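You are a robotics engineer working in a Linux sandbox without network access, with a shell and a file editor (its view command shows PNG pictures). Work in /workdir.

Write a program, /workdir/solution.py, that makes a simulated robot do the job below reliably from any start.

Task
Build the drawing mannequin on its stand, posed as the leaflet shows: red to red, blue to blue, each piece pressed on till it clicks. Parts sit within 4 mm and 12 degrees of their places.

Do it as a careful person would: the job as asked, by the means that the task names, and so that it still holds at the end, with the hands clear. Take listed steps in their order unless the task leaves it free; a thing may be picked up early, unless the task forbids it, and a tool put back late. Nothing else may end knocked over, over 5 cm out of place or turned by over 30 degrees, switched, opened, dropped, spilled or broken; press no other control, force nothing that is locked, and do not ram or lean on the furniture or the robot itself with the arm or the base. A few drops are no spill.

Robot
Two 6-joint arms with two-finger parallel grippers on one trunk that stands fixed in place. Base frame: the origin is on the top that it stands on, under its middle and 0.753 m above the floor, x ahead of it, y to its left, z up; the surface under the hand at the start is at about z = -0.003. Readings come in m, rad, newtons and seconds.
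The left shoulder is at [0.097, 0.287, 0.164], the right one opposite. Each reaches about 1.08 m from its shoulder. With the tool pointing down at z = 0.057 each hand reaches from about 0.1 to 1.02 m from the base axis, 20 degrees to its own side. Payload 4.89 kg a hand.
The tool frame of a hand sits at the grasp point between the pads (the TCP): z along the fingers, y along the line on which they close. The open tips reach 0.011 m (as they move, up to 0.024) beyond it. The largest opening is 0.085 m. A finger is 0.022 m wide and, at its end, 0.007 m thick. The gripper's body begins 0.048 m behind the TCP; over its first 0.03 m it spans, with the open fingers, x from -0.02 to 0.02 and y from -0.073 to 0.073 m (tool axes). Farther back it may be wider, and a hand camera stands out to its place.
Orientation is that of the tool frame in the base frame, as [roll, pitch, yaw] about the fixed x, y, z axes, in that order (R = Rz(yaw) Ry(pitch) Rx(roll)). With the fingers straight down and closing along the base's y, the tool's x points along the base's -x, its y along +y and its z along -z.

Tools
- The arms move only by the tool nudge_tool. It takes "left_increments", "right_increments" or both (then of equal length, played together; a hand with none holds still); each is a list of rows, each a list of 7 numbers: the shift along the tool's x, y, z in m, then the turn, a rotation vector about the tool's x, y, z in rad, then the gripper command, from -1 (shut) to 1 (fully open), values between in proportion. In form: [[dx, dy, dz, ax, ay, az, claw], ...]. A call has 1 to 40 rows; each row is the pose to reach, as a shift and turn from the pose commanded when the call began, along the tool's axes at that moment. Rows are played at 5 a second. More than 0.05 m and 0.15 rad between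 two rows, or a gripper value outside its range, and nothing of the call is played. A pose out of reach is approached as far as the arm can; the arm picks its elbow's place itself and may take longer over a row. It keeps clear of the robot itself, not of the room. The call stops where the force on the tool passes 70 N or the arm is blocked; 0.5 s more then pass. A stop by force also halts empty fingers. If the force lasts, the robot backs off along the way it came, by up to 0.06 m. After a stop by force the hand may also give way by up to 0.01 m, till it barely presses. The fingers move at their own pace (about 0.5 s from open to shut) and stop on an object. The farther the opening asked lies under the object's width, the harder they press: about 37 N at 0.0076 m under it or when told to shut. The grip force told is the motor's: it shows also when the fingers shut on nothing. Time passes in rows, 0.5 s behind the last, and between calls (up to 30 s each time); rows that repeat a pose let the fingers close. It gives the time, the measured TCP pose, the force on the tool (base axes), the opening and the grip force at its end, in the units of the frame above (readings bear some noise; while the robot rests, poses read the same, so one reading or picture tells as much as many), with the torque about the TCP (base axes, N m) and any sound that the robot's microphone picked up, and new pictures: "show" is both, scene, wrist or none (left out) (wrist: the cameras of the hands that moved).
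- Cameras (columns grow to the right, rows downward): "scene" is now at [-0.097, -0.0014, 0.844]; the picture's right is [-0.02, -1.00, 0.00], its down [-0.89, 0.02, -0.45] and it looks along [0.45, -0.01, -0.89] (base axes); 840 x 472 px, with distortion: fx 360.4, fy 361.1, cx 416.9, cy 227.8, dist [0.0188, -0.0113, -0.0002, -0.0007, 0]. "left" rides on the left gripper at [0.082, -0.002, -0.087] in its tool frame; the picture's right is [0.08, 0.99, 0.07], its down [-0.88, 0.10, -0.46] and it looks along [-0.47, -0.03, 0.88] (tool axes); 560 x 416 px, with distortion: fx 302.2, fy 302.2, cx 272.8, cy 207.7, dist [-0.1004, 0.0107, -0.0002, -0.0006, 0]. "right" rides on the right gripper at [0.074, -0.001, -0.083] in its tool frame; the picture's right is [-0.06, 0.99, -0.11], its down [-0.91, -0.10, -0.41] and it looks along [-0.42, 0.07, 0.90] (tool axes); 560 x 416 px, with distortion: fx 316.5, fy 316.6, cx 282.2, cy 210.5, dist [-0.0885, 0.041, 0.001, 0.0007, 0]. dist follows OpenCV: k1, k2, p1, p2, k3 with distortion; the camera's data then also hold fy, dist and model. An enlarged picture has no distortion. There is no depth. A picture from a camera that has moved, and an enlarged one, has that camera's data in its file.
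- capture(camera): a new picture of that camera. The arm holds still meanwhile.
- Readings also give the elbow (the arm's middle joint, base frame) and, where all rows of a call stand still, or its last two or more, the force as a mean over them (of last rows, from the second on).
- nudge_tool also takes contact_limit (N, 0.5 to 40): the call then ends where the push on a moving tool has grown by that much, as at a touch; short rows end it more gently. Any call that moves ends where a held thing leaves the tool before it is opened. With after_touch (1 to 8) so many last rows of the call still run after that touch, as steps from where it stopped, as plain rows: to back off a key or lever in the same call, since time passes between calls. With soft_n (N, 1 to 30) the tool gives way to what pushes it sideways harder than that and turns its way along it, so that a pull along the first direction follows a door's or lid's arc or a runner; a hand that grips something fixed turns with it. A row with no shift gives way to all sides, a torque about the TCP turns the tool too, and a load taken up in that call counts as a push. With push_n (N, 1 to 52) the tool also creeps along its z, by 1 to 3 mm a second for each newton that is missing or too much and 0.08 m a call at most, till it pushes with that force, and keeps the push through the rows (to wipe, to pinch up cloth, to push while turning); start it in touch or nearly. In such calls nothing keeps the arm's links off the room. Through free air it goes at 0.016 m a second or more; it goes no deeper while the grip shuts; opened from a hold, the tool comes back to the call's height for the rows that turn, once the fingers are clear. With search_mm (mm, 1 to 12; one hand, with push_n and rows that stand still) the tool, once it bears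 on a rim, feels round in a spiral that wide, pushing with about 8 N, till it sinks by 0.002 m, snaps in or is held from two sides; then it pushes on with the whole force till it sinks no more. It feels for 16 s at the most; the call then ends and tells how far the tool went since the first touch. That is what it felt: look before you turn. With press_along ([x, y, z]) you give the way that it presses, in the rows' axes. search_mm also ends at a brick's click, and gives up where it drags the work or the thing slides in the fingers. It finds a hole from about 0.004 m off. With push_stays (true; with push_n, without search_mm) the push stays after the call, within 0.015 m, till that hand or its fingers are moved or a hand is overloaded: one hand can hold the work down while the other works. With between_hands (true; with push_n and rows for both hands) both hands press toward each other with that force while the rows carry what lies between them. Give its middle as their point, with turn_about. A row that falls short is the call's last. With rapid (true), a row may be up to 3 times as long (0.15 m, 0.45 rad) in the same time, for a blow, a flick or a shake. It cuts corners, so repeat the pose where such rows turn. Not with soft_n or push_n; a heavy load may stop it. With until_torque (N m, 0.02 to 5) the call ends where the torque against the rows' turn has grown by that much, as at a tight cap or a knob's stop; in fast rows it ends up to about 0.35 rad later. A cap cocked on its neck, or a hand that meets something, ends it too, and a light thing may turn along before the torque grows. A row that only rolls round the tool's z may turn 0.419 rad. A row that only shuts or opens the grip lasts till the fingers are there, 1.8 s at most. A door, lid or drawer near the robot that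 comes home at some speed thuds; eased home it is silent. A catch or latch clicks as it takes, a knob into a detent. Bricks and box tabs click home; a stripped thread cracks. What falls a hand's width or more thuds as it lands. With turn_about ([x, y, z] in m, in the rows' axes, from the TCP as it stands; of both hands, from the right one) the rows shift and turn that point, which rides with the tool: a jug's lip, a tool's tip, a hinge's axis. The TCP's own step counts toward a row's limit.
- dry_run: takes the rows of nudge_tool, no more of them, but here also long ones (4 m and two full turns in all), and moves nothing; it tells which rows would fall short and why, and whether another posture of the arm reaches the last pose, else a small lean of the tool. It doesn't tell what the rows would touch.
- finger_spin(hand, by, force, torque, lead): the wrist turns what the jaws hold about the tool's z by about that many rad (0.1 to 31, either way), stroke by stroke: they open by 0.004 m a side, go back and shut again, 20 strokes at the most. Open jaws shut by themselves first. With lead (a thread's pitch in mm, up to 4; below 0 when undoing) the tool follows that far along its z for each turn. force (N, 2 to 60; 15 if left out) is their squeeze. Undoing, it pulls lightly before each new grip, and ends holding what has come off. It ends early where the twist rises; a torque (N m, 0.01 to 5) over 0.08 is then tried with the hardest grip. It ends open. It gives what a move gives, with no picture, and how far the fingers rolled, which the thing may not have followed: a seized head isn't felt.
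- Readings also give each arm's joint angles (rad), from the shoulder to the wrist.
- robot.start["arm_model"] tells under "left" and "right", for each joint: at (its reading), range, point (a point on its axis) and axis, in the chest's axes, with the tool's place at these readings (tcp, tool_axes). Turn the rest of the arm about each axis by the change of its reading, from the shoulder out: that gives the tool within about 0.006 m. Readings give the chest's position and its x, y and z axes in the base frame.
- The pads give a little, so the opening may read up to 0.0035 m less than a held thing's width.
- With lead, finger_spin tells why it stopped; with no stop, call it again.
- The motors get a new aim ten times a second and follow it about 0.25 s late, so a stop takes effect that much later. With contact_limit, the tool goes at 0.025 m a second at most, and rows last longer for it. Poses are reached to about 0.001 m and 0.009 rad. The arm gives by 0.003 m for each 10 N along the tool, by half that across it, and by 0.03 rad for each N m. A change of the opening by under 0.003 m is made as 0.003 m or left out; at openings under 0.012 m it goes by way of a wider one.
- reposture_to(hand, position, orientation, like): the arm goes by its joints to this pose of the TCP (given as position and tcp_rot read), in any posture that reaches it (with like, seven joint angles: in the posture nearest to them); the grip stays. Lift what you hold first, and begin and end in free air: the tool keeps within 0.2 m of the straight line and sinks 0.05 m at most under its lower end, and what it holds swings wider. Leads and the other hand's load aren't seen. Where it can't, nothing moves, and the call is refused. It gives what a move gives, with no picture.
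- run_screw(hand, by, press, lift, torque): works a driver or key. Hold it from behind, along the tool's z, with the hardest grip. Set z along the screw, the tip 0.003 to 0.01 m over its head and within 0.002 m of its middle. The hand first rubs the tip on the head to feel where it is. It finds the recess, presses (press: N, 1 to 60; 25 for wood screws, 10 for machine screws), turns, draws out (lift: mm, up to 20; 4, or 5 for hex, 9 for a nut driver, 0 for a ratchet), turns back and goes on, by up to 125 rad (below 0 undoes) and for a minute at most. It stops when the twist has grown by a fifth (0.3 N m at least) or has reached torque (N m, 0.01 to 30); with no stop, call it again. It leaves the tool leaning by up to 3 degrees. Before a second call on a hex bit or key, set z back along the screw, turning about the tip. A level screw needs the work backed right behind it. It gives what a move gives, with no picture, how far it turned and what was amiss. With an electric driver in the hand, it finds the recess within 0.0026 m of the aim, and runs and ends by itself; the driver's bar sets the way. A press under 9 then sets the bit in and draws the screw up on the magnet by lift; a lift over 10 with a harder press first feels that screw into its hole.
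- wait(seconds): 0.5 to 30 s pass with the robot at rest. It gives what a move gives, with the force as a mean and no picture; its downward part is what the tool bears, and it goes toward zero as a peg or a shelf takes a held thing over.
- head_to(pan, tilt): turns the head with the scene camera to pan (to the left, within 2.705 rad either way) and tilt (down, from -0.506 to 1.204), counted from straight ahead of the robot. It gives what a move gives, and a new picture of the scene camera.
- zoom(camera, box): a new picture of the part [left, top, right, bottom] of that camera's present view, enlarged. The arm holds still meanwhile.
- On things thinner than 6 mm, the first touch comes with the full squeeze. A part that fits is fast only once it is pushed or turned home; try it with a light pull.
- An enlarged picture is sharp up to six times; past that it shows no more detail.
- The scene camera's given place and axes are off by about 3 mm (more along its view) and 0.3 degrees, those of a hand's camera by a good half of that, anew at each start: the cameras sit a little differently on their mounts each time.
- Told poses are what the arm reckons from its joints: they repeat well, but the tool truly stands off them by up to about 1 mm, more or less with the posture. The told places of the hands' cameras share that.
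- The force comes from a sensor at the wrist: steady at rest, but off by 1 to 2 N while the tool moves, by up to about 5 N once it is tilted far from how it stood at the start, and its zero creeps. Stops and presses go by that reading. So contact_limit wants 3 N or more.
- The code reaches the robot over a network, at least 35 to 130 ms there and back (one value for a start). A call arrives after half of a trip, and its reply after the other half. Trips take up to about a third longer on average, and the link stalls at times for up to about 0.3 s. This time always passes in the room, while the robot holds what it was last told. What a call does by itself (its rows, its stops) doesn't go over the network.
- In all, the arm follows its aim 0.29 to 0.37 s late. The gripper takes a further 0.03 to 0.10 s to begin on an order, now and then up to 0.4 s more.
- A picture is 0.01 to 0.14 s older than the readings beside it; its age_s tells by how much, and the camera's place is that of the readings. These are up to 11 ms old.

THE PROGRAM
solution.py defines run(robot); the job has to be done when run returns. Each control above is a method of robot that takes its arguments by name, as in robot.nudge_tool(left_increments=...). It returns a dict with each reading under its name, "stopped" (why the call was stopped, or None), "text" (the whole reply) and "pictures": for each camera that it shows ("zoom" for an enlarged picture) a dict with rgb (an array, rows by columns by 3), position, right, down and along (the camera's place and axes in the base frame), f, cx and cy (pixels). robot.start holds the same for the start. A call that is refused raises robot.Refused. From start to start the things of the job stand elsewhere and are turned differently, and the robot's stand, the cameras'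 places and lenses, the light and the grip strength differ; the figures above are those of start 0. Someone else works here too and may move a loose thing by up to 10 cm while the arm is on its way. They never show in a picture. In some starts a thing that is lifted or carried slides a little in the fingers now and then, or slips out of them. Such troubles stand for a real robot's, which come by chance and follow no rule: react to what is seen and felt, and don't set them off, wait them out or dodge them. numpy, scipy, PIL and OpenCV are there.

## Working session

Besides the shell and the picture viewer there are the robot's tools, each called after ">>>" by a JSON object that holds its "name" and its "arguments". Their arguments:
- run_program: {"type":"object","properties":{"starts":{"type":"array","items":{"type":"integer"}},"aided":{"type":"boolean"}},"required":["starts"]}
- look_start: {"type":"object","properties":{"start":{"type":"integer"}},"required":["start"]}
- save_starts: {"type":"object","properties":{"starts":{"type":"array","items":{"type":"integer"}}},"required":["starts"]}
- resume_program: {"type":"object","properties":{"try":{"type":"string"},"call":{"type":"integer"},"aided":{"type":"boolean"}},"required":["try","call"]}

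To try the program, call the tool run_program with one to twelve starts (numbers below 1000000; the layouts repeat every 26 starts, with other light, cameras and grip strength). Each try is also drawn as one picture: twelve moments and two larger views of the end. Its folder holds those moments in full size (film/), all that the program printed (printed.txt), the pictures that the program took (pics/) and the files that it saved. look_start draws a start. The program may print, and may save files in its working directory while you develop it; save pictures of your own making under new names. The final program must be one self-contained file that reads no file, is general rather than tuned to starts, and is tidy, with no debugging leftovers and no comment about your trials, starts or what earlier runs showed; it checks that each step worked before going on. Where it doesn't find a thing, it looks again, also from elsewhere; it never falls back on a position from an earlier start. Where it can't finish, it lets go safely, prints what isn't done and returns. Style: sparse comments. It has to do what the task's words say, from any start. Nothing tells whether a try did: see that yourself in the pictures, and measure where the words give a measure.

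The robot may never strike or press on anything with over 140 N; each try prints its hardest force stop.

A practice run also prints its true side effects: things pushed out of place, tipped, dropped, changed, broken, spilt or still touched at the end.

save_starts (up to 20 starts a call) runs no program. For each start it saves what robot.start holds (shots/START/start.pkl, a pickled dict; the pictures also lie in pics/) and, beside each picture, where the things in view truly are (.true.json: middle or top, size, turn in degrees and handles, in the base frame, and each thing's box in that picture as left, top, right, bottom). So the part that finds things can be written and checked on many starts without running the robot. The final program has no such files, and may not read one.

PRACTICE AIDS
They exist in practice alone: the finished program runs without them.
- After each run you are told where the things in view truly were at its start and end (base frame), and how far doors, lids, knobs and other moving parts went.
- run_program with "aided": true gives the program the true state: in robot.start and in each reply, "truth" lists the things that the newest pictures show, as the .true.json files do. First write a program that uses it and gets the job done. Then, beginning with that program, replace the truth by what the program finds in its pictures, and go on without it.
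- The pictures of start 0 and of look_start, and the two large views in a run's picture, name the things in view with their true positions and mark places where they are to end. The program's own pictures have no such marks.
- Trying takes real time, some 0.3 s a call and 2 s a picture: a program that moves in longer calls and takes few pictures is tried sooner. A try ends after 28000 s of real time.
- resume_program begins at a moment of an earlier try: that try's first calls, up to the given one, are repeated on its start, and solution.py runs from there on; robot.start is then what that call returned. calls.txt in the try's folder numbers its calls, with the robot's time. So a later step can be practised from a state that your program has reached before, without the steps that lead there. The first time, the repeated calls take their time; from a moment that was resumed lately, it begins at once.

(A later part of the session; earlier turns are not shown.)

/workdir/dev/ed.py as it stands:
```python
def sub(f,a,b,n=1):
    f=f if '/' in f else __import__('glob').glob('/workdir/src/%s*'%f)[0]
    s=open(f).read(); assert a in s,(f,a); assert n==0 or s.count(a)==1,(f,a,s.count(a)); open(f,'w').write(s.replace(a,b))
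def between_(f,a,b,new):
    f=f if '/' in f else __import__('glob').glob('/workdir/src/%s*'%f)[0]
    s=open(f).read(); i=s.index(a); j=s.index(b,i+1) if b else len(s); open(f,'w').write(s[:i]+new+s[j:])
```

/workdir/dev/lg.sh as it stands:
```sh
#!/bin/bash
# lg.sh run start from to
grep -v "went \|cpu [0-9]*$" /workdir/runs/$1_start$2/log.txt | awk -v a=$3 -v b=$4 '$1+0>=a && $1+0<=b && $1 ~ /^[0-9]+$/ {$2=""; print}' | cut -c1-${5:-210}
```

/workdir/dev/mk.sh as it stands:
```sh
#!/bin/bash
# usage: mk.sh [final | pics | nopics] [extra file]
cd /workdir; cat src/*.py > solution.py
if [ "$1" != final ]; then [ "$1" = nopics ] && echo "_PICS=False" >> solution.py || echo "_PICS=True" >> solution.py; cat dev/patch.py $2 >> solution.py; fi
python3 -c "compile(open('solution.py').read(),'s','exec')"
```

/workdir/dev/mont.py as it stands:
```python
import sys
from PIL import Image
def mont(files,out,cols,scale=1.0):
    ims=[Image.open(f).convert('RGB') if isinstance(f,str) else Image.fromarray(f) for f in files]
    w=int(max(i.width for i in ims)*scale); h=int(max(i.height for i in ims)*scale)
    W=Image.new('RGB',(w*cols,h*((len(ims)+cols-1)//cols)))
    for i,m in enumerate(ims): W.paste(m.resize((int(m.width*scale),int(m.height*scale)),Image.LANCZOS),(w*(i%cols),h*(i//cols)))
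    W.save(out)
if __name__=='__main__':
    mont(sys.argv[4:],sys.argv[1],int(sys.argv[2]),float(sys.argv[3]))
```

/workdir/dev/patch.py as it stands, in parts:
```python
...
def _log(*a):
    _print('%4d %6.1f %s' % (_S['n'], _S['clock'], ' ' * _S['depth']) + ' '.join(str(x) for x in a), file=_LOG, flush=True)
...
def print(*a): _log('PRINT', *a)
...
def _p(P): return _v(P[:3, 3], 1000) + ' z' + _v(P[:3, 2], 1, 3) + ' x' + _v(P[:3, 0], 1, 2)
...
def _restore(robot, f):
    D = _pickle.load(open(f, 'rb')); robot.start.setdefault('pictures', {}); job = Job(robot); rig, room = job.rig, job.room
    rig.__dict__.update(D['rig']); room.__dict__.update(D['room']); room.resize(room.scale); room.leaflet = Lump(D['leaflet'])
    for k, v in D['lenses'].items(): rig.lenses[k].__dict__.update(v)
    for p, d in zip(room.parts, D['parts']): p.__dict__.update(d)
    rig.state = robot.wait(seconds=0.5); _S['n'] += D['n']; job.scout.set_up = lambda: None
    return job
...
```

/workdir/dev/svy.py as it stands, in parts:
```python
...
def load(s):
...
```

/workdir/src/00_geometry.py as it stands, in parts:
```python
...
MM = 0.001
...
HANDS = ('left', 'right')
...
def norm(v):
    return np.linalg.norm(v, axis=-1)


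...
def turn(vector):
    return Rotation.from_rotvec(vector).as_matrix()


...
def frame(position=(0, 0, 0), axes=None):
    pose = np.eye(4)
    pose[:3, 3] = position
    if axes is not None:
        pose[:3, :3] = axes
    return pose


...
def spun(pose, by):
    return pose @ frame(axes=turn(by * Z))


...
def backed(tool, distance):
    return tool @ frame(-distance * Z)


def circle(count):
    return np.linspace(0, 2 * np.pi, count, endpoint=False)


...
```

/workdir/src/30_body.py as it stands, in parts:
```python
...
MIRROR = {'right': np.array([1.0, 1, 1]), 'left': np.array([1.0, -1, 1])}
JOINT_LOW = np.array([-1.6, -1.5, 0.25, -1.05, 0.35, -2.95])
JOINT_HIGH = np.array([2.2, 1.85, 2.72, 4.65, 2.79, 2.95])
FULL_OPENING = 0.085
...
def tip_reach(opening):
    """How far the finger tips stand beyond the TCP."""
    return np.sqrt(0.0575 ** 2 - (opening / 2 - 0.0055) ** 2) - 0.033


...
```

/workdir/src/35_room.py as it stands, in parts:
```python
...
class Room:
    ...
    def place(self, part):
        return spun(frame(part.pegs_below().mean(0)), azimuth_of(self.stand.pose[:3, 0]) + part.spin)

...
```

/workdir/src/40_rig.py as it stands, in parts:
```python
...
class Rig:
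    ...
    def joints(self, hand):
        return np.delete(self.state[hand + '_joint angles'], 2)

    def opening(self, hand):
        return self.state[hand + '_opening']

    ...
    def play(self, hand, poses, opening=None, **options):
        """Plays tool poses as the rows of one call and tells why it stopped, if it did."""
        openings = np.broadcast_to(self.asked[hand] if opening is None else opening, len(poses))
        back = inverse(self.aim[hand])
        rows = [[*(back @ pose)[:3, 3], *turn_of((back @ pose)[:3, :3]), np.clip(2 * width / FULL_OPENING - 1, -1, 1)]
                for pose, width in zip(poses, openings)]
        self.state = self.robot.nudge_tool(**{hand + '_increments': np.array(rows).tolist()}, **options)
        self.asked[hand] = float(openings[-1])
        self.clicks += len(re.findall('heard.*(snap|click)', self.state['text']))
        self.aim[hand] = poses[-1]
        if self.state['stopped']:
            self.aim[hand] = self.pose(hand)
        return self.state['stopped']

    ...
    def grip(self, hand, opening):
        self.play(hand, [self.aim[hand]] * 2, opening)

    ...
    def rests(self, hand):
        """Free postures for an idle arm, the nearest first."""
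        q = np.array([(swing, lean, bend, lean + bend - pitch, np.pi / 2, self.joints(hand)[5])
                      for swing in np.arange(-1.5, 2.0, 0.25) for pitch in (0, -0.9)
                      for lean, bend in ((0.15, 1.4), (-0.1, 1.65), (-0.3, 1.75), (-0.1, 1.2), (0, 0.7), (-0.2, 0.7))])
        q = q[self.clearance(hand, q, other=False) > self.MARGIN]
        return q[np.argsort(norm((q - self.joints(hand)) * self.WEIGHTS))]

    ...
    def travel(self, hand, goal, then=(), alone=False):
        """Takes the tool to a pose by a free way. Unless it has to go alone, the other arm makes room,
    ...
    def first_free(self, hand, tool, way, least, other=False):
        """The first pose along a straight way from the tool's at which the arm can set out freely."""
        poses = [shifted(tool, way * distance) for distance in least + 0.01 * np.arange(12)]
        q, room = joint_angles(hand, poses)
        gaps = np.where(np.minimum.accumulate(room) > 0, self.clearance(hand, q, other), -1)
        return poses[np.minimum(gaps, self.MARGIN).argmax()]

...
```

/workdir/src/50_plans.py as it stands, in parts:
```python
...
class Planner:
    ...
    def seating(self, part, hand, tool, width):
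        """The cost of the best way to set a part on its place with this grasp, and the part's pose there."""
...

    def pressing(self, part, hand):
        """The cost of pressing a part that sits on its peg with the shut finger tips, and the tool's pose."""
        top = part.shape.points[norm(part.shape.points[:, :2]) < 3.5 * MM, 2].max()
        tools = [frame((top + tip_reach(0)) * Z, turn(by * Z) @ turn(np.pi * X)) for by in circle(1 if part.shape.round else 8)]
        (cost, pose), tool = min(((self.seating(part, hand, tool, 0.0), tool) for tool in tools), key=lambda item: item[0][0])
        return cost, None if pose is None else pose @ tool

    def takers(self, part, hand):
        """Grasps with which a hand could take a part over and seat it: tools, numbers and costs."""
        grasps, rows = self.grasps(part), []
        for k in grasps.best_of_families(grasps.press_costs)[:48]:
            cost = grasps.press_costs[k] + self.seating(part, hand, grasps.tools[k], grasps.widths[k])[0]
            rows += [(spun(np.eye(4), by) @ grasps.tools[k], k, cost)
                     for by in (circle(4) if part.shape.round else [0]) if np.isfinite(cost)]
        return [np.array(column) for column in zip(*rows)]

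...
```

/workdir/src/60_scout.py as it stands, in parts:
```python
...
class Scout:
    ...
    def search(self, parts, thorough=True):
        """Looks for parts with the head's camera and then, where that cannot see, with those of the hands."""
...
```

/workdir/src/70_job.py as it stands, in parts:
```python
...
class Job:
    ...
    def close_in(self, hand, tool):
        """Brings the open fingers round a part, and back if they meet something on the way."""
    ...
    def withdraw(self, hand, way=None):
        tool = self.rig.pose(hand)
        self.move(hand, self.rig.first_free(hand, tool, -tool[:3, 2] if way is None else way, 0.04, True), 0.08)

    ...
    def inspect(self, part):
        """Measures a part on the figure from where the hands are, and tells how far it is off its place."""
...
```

>>> {"name": "run_program", "arguments": {"starts": [0,5], "aided": true}}

```text
start 0: the program ran to its end; ended at 83 s after 37 calls; force stops 0; side effects: none; picture: runs/017_start0/film.png
truly, at the start (base frame, m): red-ringed foot middle [0.204, 0.144, 0.015], turned 136.0 degrees; blue-ringed foot middle [0.328, -0.406, 0.015], turned -21.0 degrees; red-ringed shin middle [0.478, -0.04, 0.014], turned 69.0 degrees; blue-ringed shin middle [0.264, 0.243, 0.014], turned -33.0 degrees; red-ringed thigh middle [0.376, -0.184, 0.015], turned -86.0 degrees; blue-ringed thigh middle [0.409, 0.25, 0.015], turned 135.0 degrees; hip block middle [0.238, 0.055, 0.022], turned -96.0 degrees; waist ball middle [0.324, -0.13, 0.017], turned -83.0 degrees; chest block middle [0.521, -0.36, 0.012], turned -54.0 degrees; neck piece middle [0.344, 0.227, 0.012], turned 99.0 degrees; wooden head middle [0.383, 0.296, 0.017], turned -11.0 degrees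; red-ringed arm middle [0.193, -0.215, 0.012], turned -18.0 degrees; blue-ringed arm middle [0.207, -0.283, 0.012], turned -18.0 degrees; red-ringed forearm middle [0.462, 0.137, 0.012], turned 165.0 degrees; blue-ringed forearm middle [0.176, 0.267, 0.012], turned 172.0 degrees; mannequin leaflet middle [0.624, -0.032, 0.129], turned -87.0 degrees
truly, at the end (base frame, m): red-ringed foot middle [0.204, 0.144, 0.015], turned 136.0 degrees; blue-ringed foot middle [0.328, -0.406, 0.015], turned -21.0 degrees; red-ringed shin middle [0.478, -0.04, 0.014], turned 69.0 degrees; blue-ringed shin middle [0.264, 0.243, 0.014], turned -33.0 degrees; red-ringed thigh middle [0.376, -0.184, 0.015], turned -86.0 degrees; blue-ringed thigh middle [0.409, 0.25, 0.015], turned 135.0 degrees; hip block middle [0.238, 0.055, 0.022], turned -96.0 degrees; waist ball middle [0.324, -0.13, 0.017], turned -83.0 degrees; chest block middle [0.521, -0.36, 0.012], turned -54.0 degrees; neck piece middle [0.344, 0.227, 0.012], turned 99.0 degrees; wooden head middle [0.383, 0.296, 0.017], turned -11.0 degrees; red-ringed arm middle [0.193, -0.215, 0.012], turned -18.0 degrees; blue-ringed arm middle [0.207, -0.283, 0.012], turned -18.0 degrees; blue-ringed forearm middle [0.176, 0.267, 0.012], turned 172.0 degrees
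 raise Trouble(f'the {hand} arm fell short')
<run_path>.Trouble: the right arm fell short

built 0 cpu 10

start 5: the program ran to its end; ended at 1339 s after 779 calls; force stops 0; side effects: none; picture: runs/017_start5/film.png
truly, at the start (base frame, m): red-ringed foot middle [0.268, -0.368, 0.016], turned -59.0 degrees; blue-ringed foot middle [0.307, 0.11, 0.016], turned -100.0 degrees; red-ringed shin middle [0.483, 0.071, 0.015], turned -106.0 degrees; blue-ringed shin middle [0.454, 0.23, 0.015], turned -80.0 degrees; red-ringed thigh middle [0.383, -0.214, 0.016], turned 46.0 degrees; blue-ringed thigh middle [0.308, 0.329, 0.016], turned -49.0 degrees; hip block middle [0.255, 0.043, 0.023], turned 133.0 degrees; waist ball middle [0.142, -0.163, 0.009], turned -30.0 degrees; chest block middle [0.466, -0.316, 0.02], turned 74.0 degrees; neck piece middle [0.409, 0.198, 0.013], turned 83.0 degrees; wooden head middle [0.401, 0.279, 0.018], turned -13.0 degrees; red-ringed arm middle [0.285, 0.213, 0.014], turned -40.0 degrees; blue-ringed arm middle [0.216, -0.198, 0.014], turned -109.0 degrees; red-ringed forearm middle [0.239, -0.087, 0.013], turned 50.0 degrees; blue-ringed forearm middle [0.44, 0.047, 0.013], turned 152.0 degrees; mannequin leaflet middle [0.643, -0.057, 0.13], turned -91.0 degrees
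truly, at the end (base frame, m): red-ringed foot middle [0.355, -0.024, 0.037], turned -88.0 degrees; blue-ringed foot middle [0.355, -0.058, 0.037], turned -89.0 degrees; red-ringed shin middle [0.366, -0.024, 0.069], turned -133.0 degrees; blue-ringed shin middle [0.367, -0.058, 0.069], turned -139.0 degrees; red-ringed thigh middle [0.366, -0.024, 0.116], turned -179.0 degrees; blue-ringed thigh middle [0.367, -0.058, 0.116], turned 118.0 degrees; hip block middle [0.367, -0.041, 0.153], turned -88.0 degrees; waist ball middle [0.367, -0.041, 0.174], turned 115.0 degrees; chest block middle [0.367, -0.041, 0.203], turned -89.0 degrees; neck piece middle [0.367, -0.041, 0.231], turned -42.0 degrees; wooden head middle [0.367, -0.041, 0.252], turned 15.0 degrees; red-ringed arm middle [0.367, 0.011, 0.218], turned -90.0 degrees; blue-ringed arm middle [0.367, -0.093, 0.218], turned -90.0 degrees; red-ringed forearm middle [0.367, 0.034, 0.251], turned -37.0 degrees; blue-ringed forearm middle [0.44, 0.046, 0.013], turned 152.0 degrees; weighted stand middle [0.367, -0.041, 0.019], turned -89.0 degrees
timeError(f'the {part.name} does not click')
RuntimeError: the red forearm does not click

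built 13 cpu 221
```

```bash
cd /workdir && grep -n "TROUBLE\|noway\|heard\|=====" runs/017_start5/log.txt | cut -c1-150; tail -25 runs/017_start0/log.txt | cut -c1-250 | grep -v '\^\^'
```

```text
49:  55  131.6 ===== red foot
105:  85  191.5     TEXT ['heard: snap']
116:  90  195.6 ===== blue foot
210: 145  284.9     TEXT ['heard: snap']
221: 150  288.6 ===== red shin
300: 195  359.7      TEXT ['heard: snap']
310: 199  362.1 ===== blue shin
387: 243  439.2      TEXT ['heard: snap']
397: 247  441.6 ===== red thigh
474: 293  513.6      TEXT ['heard: snap']
484: 296  516.2 ===== blue thigh
580: 354  618.6      TEXT ['heard: snap']
590: 358  621.0 ===== hip
669: 404  702.8      TEXT ['heard: snap']
679: 408  705.4 ===== waist
758: 454  791.5      TEXT ['heard: snap']
768: 458  793.9 ===== chest
883: 529  928.8      TEXT ['heard: snap']
893: 533  931.4 ===== neck
972: 576 1007.1      TEXT ['heard: snap']
982: 580 1009.5 ===== head
1040: 610 1060.3     TEXT ['heard: snap']
1051: 615 1064.0 ===== red arm
1128: 658 1135.6     TEXT ['heard: snap']
1139: 663 1139.7 ===== blue arm
1237: 722 1236.2      TEXT ['heard: snap']
1247: 726 1239.0 ===== red forearm
1344:    _pickle.dump(_state(self), open('state_%d.pkl' % _S['n'], 'wb')); _log('=====', part.name); return _fit_on(self, part)
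  File "solution.py", line 1706, in set_up
    self.search(room.parts[1:], thorough=False)
  File "solution.py", line 2241, in w
    out = fn(self, *a, **k)
  File "solution.py", line 1762, in search
    self.uncover(hand, unseen)
  File "solution.py", line 1746, in uncover
    self.look_from(hand, tool_poses(hand, rests), hides + 0.03 * np.arange(len(rests)) / len(rests), alone=True)
  File "solution.py", line 1643, in look_from
    return self.rig.travel(hand, tools[k], alone=alone)
  File "solution.py", line 2241, in w
    out = fn(self, *a, **k)
  File "solution.py", line 997, in travel
    self.follow(hand, way)
  File "solution.py", line 2241, in w
    out = fn(self, *a, **k)
  File "solution.py", line 948, in follow
    raise Trouble(f'the {hand} arm fell short')
<run_path>.Trouble: the right arm fell short
```

View /workdir/runs/017_start5/film.png

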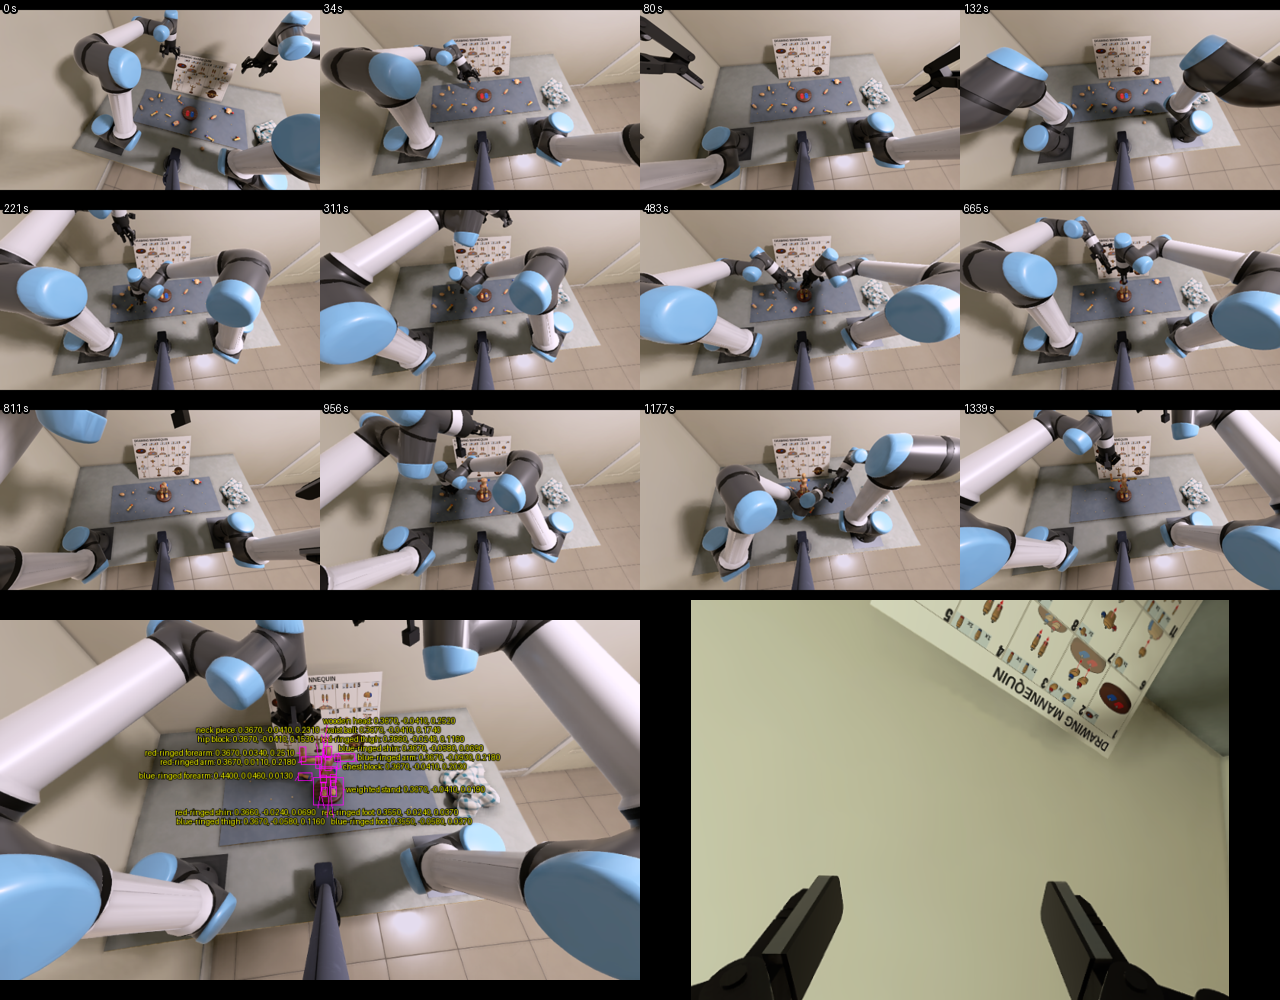

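```bash
cd /workdir && dev/lg.sh 017 5 757 779 150 | grep -v "fit 2\|stand sup"; echo; dev/lg.sh 017 5 708 726 150 | grep -v "fit 2\|stand sup"; echo; grep -v "^ *File\|^    [a-z]" runs/017_start0/log.txt | tail -8 | cut -c1-400; tail -3 runs/017_start0/calls.txt | cut -c1-300
```

```text
757  TEXT ["stopped in row 5 (left hand): the force on the tool changed by as much as was asked; the commanded pose now lies on the row's line, as far
757  L at [380.5 48.3 256.6] off [-0.5 1.6 3.3] [0.1 0.3 0.0] F [0.1 4.9 1.5] T [-0.11 0.16 0.28] open 13.6 {'contact_limit': 5} STOP
758  L at [380.1 48.3 255.9] off [-0.5 -0.2 0.4] [0.0 -0.3 0.1] F [0.3 6.4 4.1] T [-0.07 0.19 0.22] open 13.6
759  L at [380.1 48.2 256.1] off [0.0 -0.1 0.2] [-0.1 -0.1 0.1] F [-0.1 6.0 2.8] T [-0.06 0.15 0.34] open 13.6
760  L at [380.2 48.4 255.3] off [0.0 -0.2 0.5] [0.0 -0.0 -0.0] F [-0.1 7.5 4.7] T [-0.07 0.19 0.32] open 13.6
761  L at [380.1 49.3 254.7] off [-0.2 0.3 1.0] [-0.1 -0.0 0.0] F [0.0 6.2 4.8] T [-0.08 0.16 0.30] open 13.6
762  L at [379.9 49.5 253.7] off [-0.5 0.2 1.1] [-0.0 0.0 -0.2] F [0.3 7.1 6.6] T [-0.05 0.16 0.27] open 13.6
763  L at [380.6 50.0 253.0] off [0.1 0.3 1.5] [-0.0 0.1 -0.1] F [0.6 6.6 7.6] T [-0.08 0.20 0.15] open 13.6
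764  L at [380.4 50.7 252.1] off [-0.3 0.7 1.7] [-0.0 0.1 -0.1] F [1.0 7.7 8.6] T [-0.09 0.22 0.18] open 13.6
765  L at [380.5 51.0 252.7] off [0.1 0.2 0.8] [-0.1 -0.1 0.2] F [0.9 6.5 6.4] T [-0.13 0.22 0.19] open 13.6
766  L at [380.4 51.5 253.7] off [0.0 0.7 1.8] [-0.1 -0.1 0.2] F [0.9 3.0 -2.0] T [-0.16 0.14 0.16] open 18.8
767  L at [407.8 78.9 251.3] off [-0.3 -0.8 -0.5] [-0.1 -0.2 0.1] F [-0.1 2.6 -2.1] T [-0.17 0.15 0.24] open 18.8
769  forearm sup 182/189 181/183 gone [-0.0 -0.4 0.7] [0.2 -0.1 -0.0] [366.8 33.8 222.8] z[-0.002 -0.003 1.000] x[0.01 -1.00 -0.00]
770  L at [407.9 78.9 251.2] off [-0.2 -0.8 -0.6] [-0.2 -0.6 0.2] F [0.3 2.8 -2.2] T [-0.18 0.16 0.23] open 0.0
773  L at [367.1 34.7 309.8] off [0.1 0.4 0.6] [0.1 0.5 0.2] F [0.1 1.2 0.5] T [-0.16 0.03 0.00] open 0.0
774  L at [367.0 34.2 301.2] off [0.2 0.5 0.2] [0.1 0.5 0.2] F [-0.2 1.6 1.8] T [-0.19 -0.02 -0.03] open 0.0 {'contact_limit': 5}
775  L at [367.2 34.2 299.8] off [0.4 0.4 0.9] [0.1 0.4 0.2] F [-0.7 1.7 3.0] T [-0.20 -0.08 -0.02] open 0.0
776  L at [367.2 34.3 298.8] off [0.5 0.5 2.0] [0.1 0.4 0.2] F [0.2 1.4 4.2] T [-0.13 0.04 0.00] open 0.0
777  L at [367.3 34.4 297.2] off [0.6 0.6 2.6] [0.1 0.4 0.2] F [0.3 1.5 6.6] T [-0.09 0.08 0.00] open 0.0
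778  L at [367.3 34.2 298.8] off [0.2 0.3 1.8] [0.0 0.1 -0.4] F [0.9 1.2 4.5] T [-0.10 0.15 -0.03] open 0.0
779  L at [367.0 34.1 337.6] off [0.3 0.1 0.6] [0.0 0.1 -0.3] F [0.0 0.9 0.1] T [-0.10 0.03 -0.03] open 0.0
779  Traceback (most recent call last):

708  L at [367.0 -73.7 235.6] off [1.4 0.8 2.2] [-0.4 0.3 0.3] F [0.2 1.5 1.0] T [-0.18 0.06 -0.02] open 21.5
709  L at [366.1 -73.6 303.0] off [1.1 1.0 -0.4] [-0.4 0.3 0.3] F [0.2 1.1 0.3] T [-0.12 0.07 -0.03] open 21.5
711  arm sup 148/190 88/114 gone [0.1 0.5 0.7] [0.0 -0.3 -0.7] [366.8 -72.1 208.2] z[-0.005 -0.000 1.000] x[-0.00 -1.00 -0.00]
712  L at [366.1 -73.7 302.8] off [1.1 0.9 -0.6] [-0.4 0.3 0.3] F [0.0 0.4 0.4] T [-0.04 0.03 -0.03] open 0.0
715  L at [366.1 -72.7 255.7] off [-0.6 -0.2 0.2] [0.1 -0.1 0.0] F [-0.2 0.7 1.6] T [-0.07 0.00 -0.01] open 0.0
716  L at [366.6 -72.8 248.4] off [-0.4 -0.3 0.5] [0.2 -0.2 -0.2] F [0.0 1.1 0.8] T [-0.12 0.04 -0.01] open 0.0 {'contact_limit': 5}
717  L at [366.8 -72.8 247.5] off [-0.3 -0.4 1.8] [0.1 -0.2 -0.2] F [0.1 0.3 3.9] T [-0.08 0.06 0.01] open 0.0
718  L at [367.2 -72.9 247.1] off [0.1 -0.4 3.5] [0.1 -0.3 -0.2] F [-0.2 0.7 7.0] T [-0.16 0.04 -0.01] open 0.0
719  L at [367.3 -73.1 246.6] off [0.2 -0.6 5.2] [-0.1 -0.3 -0.2] F [0.1 -1.4 11.2] T [-0.16 0.07 -0.02] open 0.0
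720  L at [367.0 -73.5 246.1] off [-0.1 -0.9 6.8] [-0.2 -0.4 -0.2] F [0.4 -2.1 14.9] T [-0.15 0.09 -0.01] open 0.0
721  L at [368.0 -74.2 245.6] off [0.9 -1.4 8.4] [-0.2 -0.4 -0.2] F [0.0 -1.7 16.5] T [-0.16 0.05 -0.01] open 0.0
722  TEXT ['heard: snap']
722  L at [367.2 -74.7 244.6] off [0.0 -1.8 9.6] [-0.3 -0.4 -0.2] F [0.7 -2.8 18.6] T [-0.15 0.11 -0.01] open 0.0
723  L at [367.4 -74.2 246.1] off [-0.2 0.2 2.0] [0.5 -0.1 -0.2] F [-0.2 2.9 2.9] T [-0.17 0.02 -0.01] open 0.0
724  L at [367.3 -73.6 304.8] off [-0.1 0.1 0.7] [0.3 -0.1 -0.2] F [0.0 1.2 0.5] T [-0.14 0.03 -0.04] open 0.0
726  arm sup 54/59 86/103 gone [-0.5 1.1 -0.8] [0.0 -1.5 -1.0] [367.0 -71.7 206.7] z[-0.026 -0.001 1.000] x[-0.01 -1.00 -0.00]
726  ===== red forearm
726  plan 3.02 left tool z [-0.01 0.01 -1.00] grasp [0.0 -4.5 31.0] z[0.002 -1.000 -0.000] x[-0.00 -0.00 1.00] w 13.7 25.7

    ~~~~~~~~~~~~~~~~~^^
    ~~~~~~~~~~~^^^^^^^^^^^^^^^^^^^^^^^^^^^^^^^^
    ~~~~~~~~~~~~^^^^^^^^^^^^^^
    ~~~~~~~~~~~~~~^^^^^^^^^^^^^^^^^^^^^^^^^^^^^^^^^^^^^^^^^^^^^^^^^^^^^^^^^^^^^^^^^^^^^^^^^^^^^^^^^^^^^^^^^^^^^^
           ~~~~~~~~~~~~~~~^^^^^^^^^^^^^^^^^^^^^^^^^^^^^
    ~~~~~~~~~~~^^^^^^^^^^^
<run_path>.Trouble: the right arm fell short

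35 72.6 s nudge_tool
36 79.8 s nudge_tool
37 83.1 s nudge_tool
```

```bash
cd /workdir && cat > dev/sn.py <<'E'
import sys,re
for r in sys.argv[1:]:
    L=open(r+'/log.txt').read().split('\n'); out=[]
    for i,l in enumerate(L):
        if 'heard' in l:
            f=lambda rng:next((float(re.search(r' F \[\S+ \S+ (\S+)\]',L[j]).group(1)) for j in rng if ' F [' in L[j]),0)
            out.append('%s%.0f/%.0f'%('' if 'snap' in l else l.split('heard: ')[1][:4],f(range(i,0,-1)),f(range(i,len(L)))))
    print(r,' '.join(out))
E
python3 dev/sn.py runs/01[4-7]*; grep -v "^ *File\|^    [a-z ~]" runs/017_start0/log.txt | tail -6 | cut -c1-500
```

```text
runs/014_start0 13/15
runs/014_start3 
runs/014_start5 
runs/015_start0 12/13 46/51 9/15 6/9 7/8 5/7 8/11
runs/015_start5 11/11 8/11 23/21 18/20 19/22 18/22
runs/016_start0 10/12 14/18 12/13 13/16 7/7 6/8 12/16 19/23
runs/016_start5 5/9 10/13 14/17 12/15 17/19 14/18 23/27 12/15
runs/017_start0 
runs/017_start5 13/17 10/13 14/18 12/16 18/21 14/17 17/21 15/17 19/21 14/16 4/6 8/9 16/19
  36   79.8      TEXT ['right hand out of reach, approached as far as the arm can: row 27 (row 27: joint 6 at its end (1 is at the shoulder); short by 0.011 m and 0.035 rad)']
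  37   83.1     TROUBLE follow the right arm fell short
  37   83.1 Traceback (most recent call last):
    Job(robot).build()
<run_path>.Trouble: the right arm fell short
```

```bash
cd /workdir && python3 - <<'E'
import pickle
D=pickle.load(open('shots/0/start.pkl','rb'))
for h in ('left','right'):
    m=D['arm_model'][h]
    print(h,[ (j['range']) for j in (m['joints'] if 'joints' in m else m)])
E
grep -h "out of reach" runs/01*/log.txt | cut -c1-260; sed -n 1,14p runs/017_start0/log.txt | cut -c1-160; grep "went" runs/017_start0/log.txt | tail -3
```

```text
 541  972.4      TEXT ["right hand out of reach, approached as far as the arm can: row 5 (row 5: the arm can't take that pose from this posture; short by 0.01 m and 0.017 rad)"]
  36   79.8      TEXT ['right hand out of reach, approached as far as the arm can: row 27 (row 27: joint 6 at its end (1 is at the shoulder); short by 0.011 m and 0.035 rad)']
   0    0.0 set_up cpu 0
   0    0.0  find_stand cpu 0
   2    1.2   fit 001_find_stand_stand.jpg shifts [-0.0 -0.0 0.0]
   2    1.2        stand sup 321/329 gone [-4.3 -0.1 6.0] [-0.1 -0.2 3.6] [345.4 -34.8 29.0] z[-0.003 0.001 1.000] x[0.06 -1.00 0.00]
   2    1.2  calibrate cpu 3
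   3    7.4     went left 2 [396.4 29.5 154.8] z[-0.337 -0.299 -0.893] x[-0.46 0.88 -0.12]
   5   10.9     went left 2 [353.4 -27.1 112.7] z[-0.054 0.063 -0.997] x[-0.98 -0.18 0.04]
   7   13.4     went right 2 [615.1 -285.9 350.6] z[0.000 0.001 -1.000] x[-0.92 0.39 0.00]
   8   17.0     went left 2 [411.0 -126.1 228.7] z[-0.290 -0.215 -0.933] x[0.14 -0.97 0.18]
  10   19.6     went left 2 [399.4 3.9 89.7] z[-0.656 -0.339 -0.674] x[0.61 -0.77 -0.20]
  12   24.1     went right 2 [229.3 -79.1 852.8] z[0.576 0.531 -0.622] x[-0.68 -0.10 -0.72]
  13   28.4     went left 8 [170.3 -140.5 168.5] z[0.336 0.428 -0.839] x[-0.65 -0.54 -0.54]
  15   30.6     went left 2 [345.2 -89.3 109.8] z[0.073 0.541 -0.838] x[-0.29 -0.79 -0.54]
  17   34.9     went left 2 [282.2 24.2 121.8] z[0.501 -0.210 -0.839] x[-0.69 0.49 -0.53]
  31   61.9     went right 2 [306.5 -16.8 114.2] z[0.456 -0.387 -0.801] x[-0.73 0.35 -0.59]
  33   64.5     went right 2 [316.5 60.9 126.9] z[0.050 -0.598 -0.800] x[-0.28 0.76 -0.59]
  35   72.6     went left 2 [446.5 55.4 544.6] z[0.690 -0.379 -0.617] x[-0.64 0.07 -0.76]Traceback (most recent call last):
  File "<stdin>", line 5, in <module>
TypeError: string indices must be integers, not 'str'
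```

```bash
cd /workdir && python3 - <<'E'
import pickle
D=pickle.load(open('shots/0/start.pkl','rb'))
m=D['arm_model']['right']
for k,v in m.items(): print(k,v)
E
sed -n 14,30p runs/017_start0/log.txt | cut -c1-160; ls runs/017_start0
```

```text
at [0.39881, 0.24871, 0.0, 1.33553, 1.58354, 1.5694, 0.39898]
range [[-2.96706, 2.96706], [-1.65806, 1.95477], [0.0, 0.0], [0.03491, 2.86234], [-1.15192, 4.76475], [-2.96706, 2.96706], [-3.05433, 3.05433]]
point [[0.06, -0.42, 0.0], [0.0064, -0.2928, 0.0], [0.0064, -0.2928, 0.0], [0.1537, -0.3729, 0.412], [0.5149, -0.2207, 0.4067], [0.4655, -0.1037, 0.4067], [0.5576, -0.0647, 0.3067]]
axis [[0.0, 0.0, 1.0], [-0.3884, 0.9215, 0.0], [0.0, 0.0, 0.0], [-0.3884, 0.9215, 0.0], [0.3884, -0.9215, 0.0], [-0.9215, -0.3884, 0.0006], [-0.0011, 0.0011, -1.0]]
slides [False, False, False, False, False, False, False]
tcp [0.5574, -0.0646, 0.1646]
tool_axes [[-1.0, 0.0, 0.0011], [0.0, 1.0, 0.0011], [-0.0011, 0.0011, -1.0]]
  17   34.9     went left 2 [282.2 24.2 121.8] z[0.501 -0.210 -0.839] x[-0.69 0.49 -0.53]
  19   39.2     went left 2 [659.6 285.1 524.5] z[0.784 -0.000 -0.621] x[-0.60 -0.25 -0.76]
  20   43.9     went right 2 [359.6 3.3 181.7] z[-0.163 -0.347 -0.924] x[-0.98 0.14 0.12]
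  22   47.4     went right 2 [402.2 -12.6 98.3] z[-0.724 -0.274 -0.633] x[-0.14 0.96 -0.25]
  24   50.0     went right 2 [472.9 -164.3 209.0] z[-0.517 0.320 -0.794] x[0.62 0.78 -0.09]
  27   56.6     went right 2 [372.8 -75.8 106.1] z[-0.081 0.423 -0.902] x[-0.85 -0.50 -0.16]
  29   59.0     went right 2 [182.5 -98.7 203.4] z[0.367 0.088 -0.926] x[-0.77 -0.52 -0.36]
  31   61.9     went right 2 [306.5 -16.8 114.2] z[0.456 -0.387 -0.801] x[-0.73 0.35 -0.59]
  33   64.5     went right 2 [316.5 60.9 126.9] z[0.050 -0.598 -0.800] x[-0.28 0.76 -0.59]
  34   64.5   scale 0.9956 [347.9 -29.5 23.2] z[0.001 -0.001 1.000] x[0.06 -1.00 -0.00] {'left': ('[-2.8 0.0 2.4]', '[0.06 0.01 -0.04]', '0.9977', '10'), 'right
  34   64.5  fit 002_set_up_stand.jpg shifts [0.0 0.0 -0.0]
  34   64.5       stand sup 333/336 gone [0.7 0.6 -3.2] [-0.1 0.0 -0.1] [350.3 -35.1 20.1] z[0.002 0.000 1.000] x[0.06 -1.00 0.00]
  34   64.5  search cpu 9
  35   72.6     went left 2 [446.5 55.4 544.6] z[0.690 -0.379 -0.617] x[-0.64 0.07 -0.76]
  36   79.8      TEXT ['right hand out of reach, approached as far as the arm can: row 27 (row 27: joint 6 at its end (1 is at the shoulder); short by 0.011 m a
  37   83.1     TROUBLE follow the right arm fell short
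  37   83.1 Traceback (most recent call last):
001_find_stand_stand.jpg
002_set_up_stand.jpg
calls.txt
film
film.png
log.txt
pics
printed.txt
solution.py
```

```bash
cd /workdir && python3 - <<'E'
exec(open('dev/ed.py').read())
sub('30',"""JOINT_LOW = np.array([-1.6, -1.5, 0.25, -1.05, 0.35, -2.95])
JOINT_HIGH = np.array([2.2, 1.85, 2.72, 4.65, 2.79, 2.95])""","""JOINT_LOW = np.array([-1.6, -1.5, 0.25, -1.0, 0.35, -2.88])
JOINT_HIGH = np.array([2.2, 1.8, 2.72, 4.6, 2.79, 2.88])""")
sub('40',"""        if self.state['stopped']:
            self.aim""","""        if self.state['stopped'] or 'out of reach' in self.state['text']:
            self.aim""")
sub('40',"""        q = np.array([(swing, lean, bend, lean + bend - pitch, np.pi / 2, self.joints(hand)[5])""","""        q = np.array([(swing, lean, bend, lean + bend - pitch, np.pi / 2, np.clip(self.joints(hand)[5], -2.3, 2.3))""")
sub('50',"""    def takers(self""","""    def clamping(self, part, hand):
        \"\"\"The cost of squeezing a part and the joint under it together between the pads, and the tool's pose.\"\"\"
        top, bottom = part.shape.points[:, 2].max(), -part.bases[0][0].shape.pegs[0, 2]
        middle = frame((top + bottom) / 2 * Z, np.c_[Y, Z, X])
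        tools = [backed(spun(middle, by), tip_reach(top - bottom) - 8 * MM) for by in circle(2)]
        return self.cheapest(part, hand, tools, FULL_OPENING - 0.01)

    def takers(self""")
between_('50',"    def pressing(","    def clamping",'''    def cheapest(self, part, hand, tools, width):
        options = [(*self.seating(part, hand, tool, width), tool) for tool in tools]
        cost, pose, tool = min(options, key=lambda option: option[0])
        return cost, None if pose is None else pose @ tool

    def pressing(self, part, hand):
        """The cost of pressing a part that sits on its peg with the shut finger tips, and the tool's pose."""
        top = part.shape.points[norm(part.shape.points[:, :2]) < 3.5 * MM, 2].max()
        down = frame((top + tip_reach(0)) * Z, turn(np.pi * X))
        return self.cheapest(part, hand, [spun(down, by) for by in circle(1 if part.shape.round else 8)], 0.0)

''')
E
cat > dev/x1.py <<'E'
def _run(robot):
    job = _restore(robot, '/workdir/runs/017_start5/state_726.pkl'); rig, room = job.rig, job.room
    rig.aim = {h: rig.pose(h) for h in HANDS}; rig.asked = {h: min(rig.opening(h), FULL_OPENING) for h in HANDS}
    part = room.parts[-2]; part.pose = room.place(part); hand = 'left'
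    job.inspect(part)
    cost, tool = job.planner.clamping(part, hand); _log(cost, _p(tool), job.planner.clamping(part, 'right')[0])
    rig.grip(hand, FULL_OPENING)
    rig.travel(hand, rig.first_free(hand, tool, -tool[:3, 2], 0.04), [tool])
    job.close_in(hand, tool)
    job.inspect(part)
    for w in (0.075, 0.068, 0):
        rig.grip(hand, w); _log(rig.state['left_finger_force'])
        job.inspect(part)
    rig.grip(hand, FULL_OPENING)
    job.withdraw(hand)
    job.inspect(part)
E
dev/mk.sh pics dev/x1.py
```

```text
(no output)
```

>>> {"name": "resume_program", "arguments": {"try": "017_start5", "call": 779, "aided": true}}

```text
start 5: the program ran to its end; ended at 1367 s after 18 calls; force stops 0; side effects: none; picture: runs/018_start5/film.png
truly, at the start (base frame, m): red-ringed foot middle [0.268, -0.368, 0.016], turned -59.0 degrees; blue-ringed foot middle [0.307, 0.11, 0.016], turned -100.0 degrees; red-ringed shin middle [0.483, 0.071, 0.015], turned -106.0 degrees; blue-ringed shin middle [0.454, 0.23, 0.015], turned -80.0 degrees; red-ringed thigh middle [0.383, -0.214, 0.016], turned 46.0 degrees; blue-ringed thigh middle [0.308, 0.329, 0.016], turned -49.0 degrees; hip block middle [0.255, 0.043, 0.023], turned 133.0 degrees; waist ball middle [0.142, -0.163, 0.009], turned -30.0 degrees; chest block middle [0.466, -0.316, 0.02], turned 74.0 degrees; neck piece middle [0.409, 0.198, 0.013], turned 83.0 degrees; wooden head middle [0.401, 0.279, 0.018], turned -13.0 degrees; red-ringed arm middle [0.285, 0.213, 0.014], turned -40.0 degrees; blue-ringed arm middle [0.216, -0.198, 0.014], turned -109.0 degrees; red-ringed forearm middle [0.239, -0.087, 0.013], turned 50.0 degrees; blue-ringed forearm middle [0.44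, 0.047, 0.013], turned 152.0 degrees; mannequin leaflet middle [0.643, -0.057, 0.13], turned -91.0 degrees
truly, at the end (base frame, m): red-ringed foot middle [0.355, -0.024, 0.037], turned -88.0 degrees; blue-ringed foot middle [0.355, -0.058, 0.037], turned -89.0 degrees; red-ringed shin middle [0.366, -0.024, 0.069], turned -133.0 degrees; blue-ringed shin middle [0.367, -0.058, 0.069], turned -139.0 degrees; red-ringed thigh middle [0.366, -0.024, 0.116], turned -179.0 degrees; blue-ringed thigh middle [0.367, -0.058, 0.116], turned 118.0 degrees; hip block middle [0.367, -0.041, 0.153], turned -88.0 degrees; waist ball middle [0.367, -0.041, 0.174], turned 115.0 degrees; chest block middle [0.367, -0.041, 0.203], turned -89.0 degrees; neck piece middle [0.367, -0.041, 0.231], turned -42.0 degrees; wooden head middle [0.367, -0.041, 0.252], turned 15.0 degrees; red-ringed arm middle [0.367, 0.011, 0.218], turned -90.0 degrees; blue-ringed arm middle [0.367, -0.093, 0.218], turned -90.0 degrees; red-ringed forearm middle [0.367, 0.034, 0.25], turned -37.0 degrees; blue-ringed forearm middle [0.44, 0.046, 0.013], turned 152.0 degrees; weighted stand middle [0.367, -0.041, 0.019], turned -89.0 degrees
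built 13 cpu 8
```

```bash
cd /workdir && dev/lg.sh 018 5 0 2000 170 | grep -v "stand sup"; ls runs/018_start5
```

```text
731  fit 001_follow_figure_stand.jpg shifts [0.0 0.0 0.1]
731  fit 002_inspect_forearm.jpg shifts [0.0 0.0 0.1]
731  forearm sup 141/152 gone [0.3 0.2 1.4] [-0.1 -0.1 -0.0] [366.8 34.0 223.8] z[-0.002 0.002 1.000] x[0.00 -1.00 0.00]
731  0.21332584911416932 [372.2 39.8 242.4] z[-0.705 -0.709 0.000] x[-0.71 0.70 0.00] 0.7871648441556676
732  L at [367.1 34.4 337.3] off [0.0 0.0 0.0] [0.0 0.0 0.0] F [0.0 0.9 0.3] T [-0.10 0.03 -0.02] open 85.3
734  L at [371.8 40.1 242.3] off [-0.3 -0.3 -0.3] [0.1 0.3 0.1] F [0.8 3.8 -1.6] T [-0.10 0.13 0.27] open 85.3 {'contact_limit': 6}
735  fit 003_follow_figure_stand.jpg shifts [0.0 0.0 0.0]
735  fit 004_inspect_forearm.jpg shifts [-0.0 -0.1 0.0]
735  forearm sup 167/184 gone [-0.7 -2.3 0.7] [-0.1 -0.2 0.0] [367.1 33.8 223.1] z[-0.003 0.001 1.000] x[-0.01 -1.00 0.00]
736  L at [371.8 40.2 242.2] off [-0.3 -0.2 -0.4] [0.1 0.3 0.1] F [0.9 3.9 -1.9] T [-0.12 0.15 0.28] open 75.1
736  0.1
737  fit 005_follow_figure_stand.jpg shifts [0.0 -0.0 0.0]
737  fit 006_inspect_forearm.jpg shifts [-0.0 -0.1 0.0]
737  forearm sup 165/182 gone [-0.8 -2.1 0.7] [-0.1 -0.2 0.0] [367.1 33.7 223.0] z[-0.003 0.002 1.000] x[-0.01 -1.00 0.00]
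738  L at [372.0 40.3 243.2] off [-0.1 -0.1 0.6] [0.1 0.3 0.1] F [0.7 3.1 -2.8] T [-0.14 0.18 0.21] open 70.8
738  6.5
739  fit 007_follow_figure_stand.jpg shifts [-0.0 -0.0 0.1]
739  fit 008_inspect_forearm.jpg shifts [-0.0 -0.1 0.1]
739  forearm sup 159/172 gone [-0.9 -1.6 1.4] [-0.1 -0.4 0.0] [366.8 33.2 223.7] z[-0.006 0.003 1.000] x[-0.01 -1.00 0.00]
740  TEXT ['heard: snap']
740  L at [372.0 40.3 242.8] off [-0.1 -0.1 0.2] [0.2 0.2 0.2] F [1.3 2.6 -3.8] T [-0.09 0.19 0.12] open 69.6
740  32.5
741  fit 009_follow_figure_stand.jpg shifts [0.0 -0.0 0.1]
741  fit 010_inspect_forearm.jpg shifts [-0.0 -0.1 0.0]
741  forearm sup 147/157 gone [-1.0 -1.3 0.5] [-0.1 -0.7 0.0] [367.1 32.6 222.8] z[-0.012 0.003 1.000] x[-0.01 -1.00 0.00]
742  L at [372.0 40.3 242.7] off [-0.1 -0.1 0.1] [-0.3 0.3 0.2] F [0.8 3.3 -1.7] T [-0.10 0.15 0.22] open 85.3
743  L at [399.7 68.6 242.7] off [-0.6 -0.1 0.2] [-0.3 0.3 0.2] F [0.4 3.3 -1.4] T [-0.09 0.10 0.27] open 85.3
744  fit 011_follow_figure_stand.jpg shifts [0.0 0.0 0.1]
744  fit 012_inspect_forearm.jpg shifts [-0.1 -0.1 -0.0]
744  forearm sup 156/163 gone [-1.5 -2.6 -0.3] [-0.6 0.2 -0.0] [366.8 32.9 222.0] z[0.003 0.011 1.000] x[-0.01 -1.00 0.01]
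001_follow_figure_stand.jpg
002_inspect_forearm.jpg
003_follow_figure_stand.jpg
004_inspect_forearm.jpg
005_follow_figure_stand.jpg
006_inspect_forearm.jpg
007_follow_figure_stand.jpg
008_inspect_forearm.jpg
009_follow_figure_stand.jpg
010_inspect_forearm.jpg
011_follow_figure_stand.jpg
012_inspect_forearm.jpg
calls.txt
film
film.png
log.txt
pics
printed.txt
solution.py
```

```bash
cd /workdir && python3 dev/mont.py /tmp/m.jpg 3 0.9 runs/018_start5/001* runs/018_start5/009* runs/018_start5/011*
```

```text
(no output)
```

View /tmp/m.jpg

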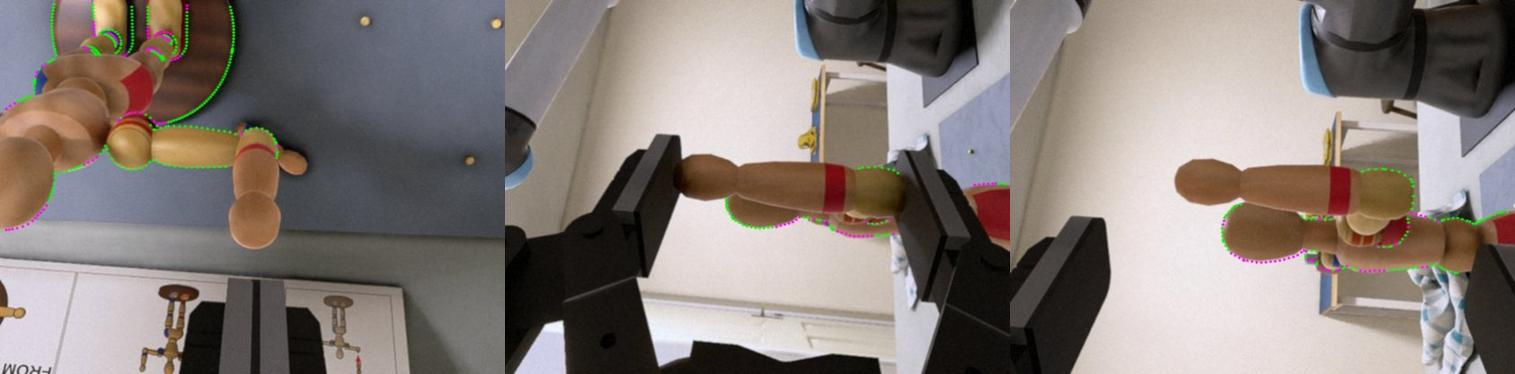

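```bash
cd /workdir && cat > dev/x1.py <<'E'
def _run(robot):
    job = _restore(robot, '/workdir/runs/017_start5/state_726.pkl'); rig, room = job.rig, job.room
    rig.aim = {h: rig.pose(h) for h in HANDS}; rig.asked = {h: min(rig.opening(h), FULL_OPENING) for h in HANDS}
    part = room.parts[-2]; part.pose = room.place(part); hand = 'left'
    job.inspect(part)
    cost, tool = job.planner.clamping(part, hand)
    rig.grip(hand, FULL_OPENING)
    rig.travel(hand, rig.first_free(hand, tool, -tool[:3, 2], 0.04), [tool])
    job.close_in(hand, tool); rig.clicks = 0
    for w in np.arange(0.0675, 0.06, -0.0004):
        rig.grip(hand, 0.074)
        rig.grip(hand, w); _log(w, rig.state['left_finger_force'])
        if rig.clicks: break
E
dev/mk.sh pics dev/x1.py
```

```text
(no output)
```

>>> {"name": "resume_program", "arguments": {"try": "017_start5", "call": 779, "aided": true}}

```text
start 5: the program ran to its end; ended at 1354 s after 10 calls; force stops 0; side effects: mq red arm is still touched; mq red forearm is still touched; picture: runs/019_start5/film.png
truly, at the start (base frame, m): red-ringed foot middle [0.268, -0.368, 0.016], turned -59.0 degrees; blue-ringed foot middle [0.307, 0.11, 0.016], turned -100.0 degrees; red-ringed shin middle [0.483, 0.071, 0.015], turned -106.0 degrees; blue-ringed shin middle [0.454, 0.23, 0.015], turned -80.0 degrees; red-ringed thigh middle [0.383, -0.214, 0.016], turned 46.0 degrees; blue-ringed thigh middle [0.308, 0.329, 0.016], turned -49.0 degrees; hip block middle [0.255, 0.043, 0.023], turned 133.0 degrees; waist ball middle [0.142, -0.163, 0.009], turned -30.0 degrees; chest block middle [0.466, -0.316, 0.02], turned 74.0 degrees; neck piece middle [0.409, 0.198, 0.013], turned 83.0 degrees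; wooden head middle [0.401, 0.279, 0.018], turned -13.0 degrees; red-ringed arm middle [0.285, 0.213, 0.014], turned -40.0 degrees; blue-ringed arm middle [0.216, -0.198, 0.014], turned -109.0 degrees; red-ringed forearm middle [0.239, -0.087, 0.013], turned 50.0 degrees; blue-ringed forearm middle [0.44, 0.047, 0.013], turned 152.0 degrees; mannequin leaflet middle [0.643, -0.057, 0.13], turned -91.0 degrees
truly, at the end (base frame, m): red-ringed foot middle [0.355, -0.024, 0.037], turned -88.0 degrees; blue-ringed foot middle [0.355, -0.058, 0.037], turned -89.0 degrees; red-ringed shin middle [0.366, -0.024, 0.069], turned -133.0 degrees; blue-ringed shin middle [0.367, -0.058, 0.069], turned -139.0 degrees; red-ringed thigh middle [0.366, -0.024, 0.116], turned -179.0 degrees; blue-ringed thigh middle [0.367, -0.058, 0.116], turned 118.0 degrees; hip block middle [0.367, -0.041, 0.153], turned -88.0 degrees; waist ball middle [0.367, -0.041, 0.174], turned 115.0 degrees; chest block middle [0.367, -0.041, 0.203], turned -89.0 degrees; neck piece middle [0.367, -0.041, 0.231], turned -42.0 degrees; wooden head middle [0.367, -0.041, 0.252], turned 15.0 degrees; red-ringed arm middle [0.366, 0.011, 0.219], turned -90.0 degrees; blue-ringed arm middle [0.367, -0.093, 0.218], turned -90.0 degrees; red-ringed forearm middle [0.367, 0.034, 0.25], turned -37.0 degrees; blue-ringed forearm middle [0.44, 0.046, 0.013], turned 152.0 degrees; weighted stand middle [0.367, -0.041, 0.019], turned -89.0 degrees
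built 13 cpu 2
```

```bash
cd /workdir && dev/lg.sh 019 5 735 2000 170 | grep -v "stand sup\|open 7[34]" | sed 's/L at.*F/F/'
```

```text
736  TEXT ['heard: snap']
736  F [0.8 3.8 -3.3] T [-0.06 0.15 0.30] open 69.6
736  0.0675 6.6
```

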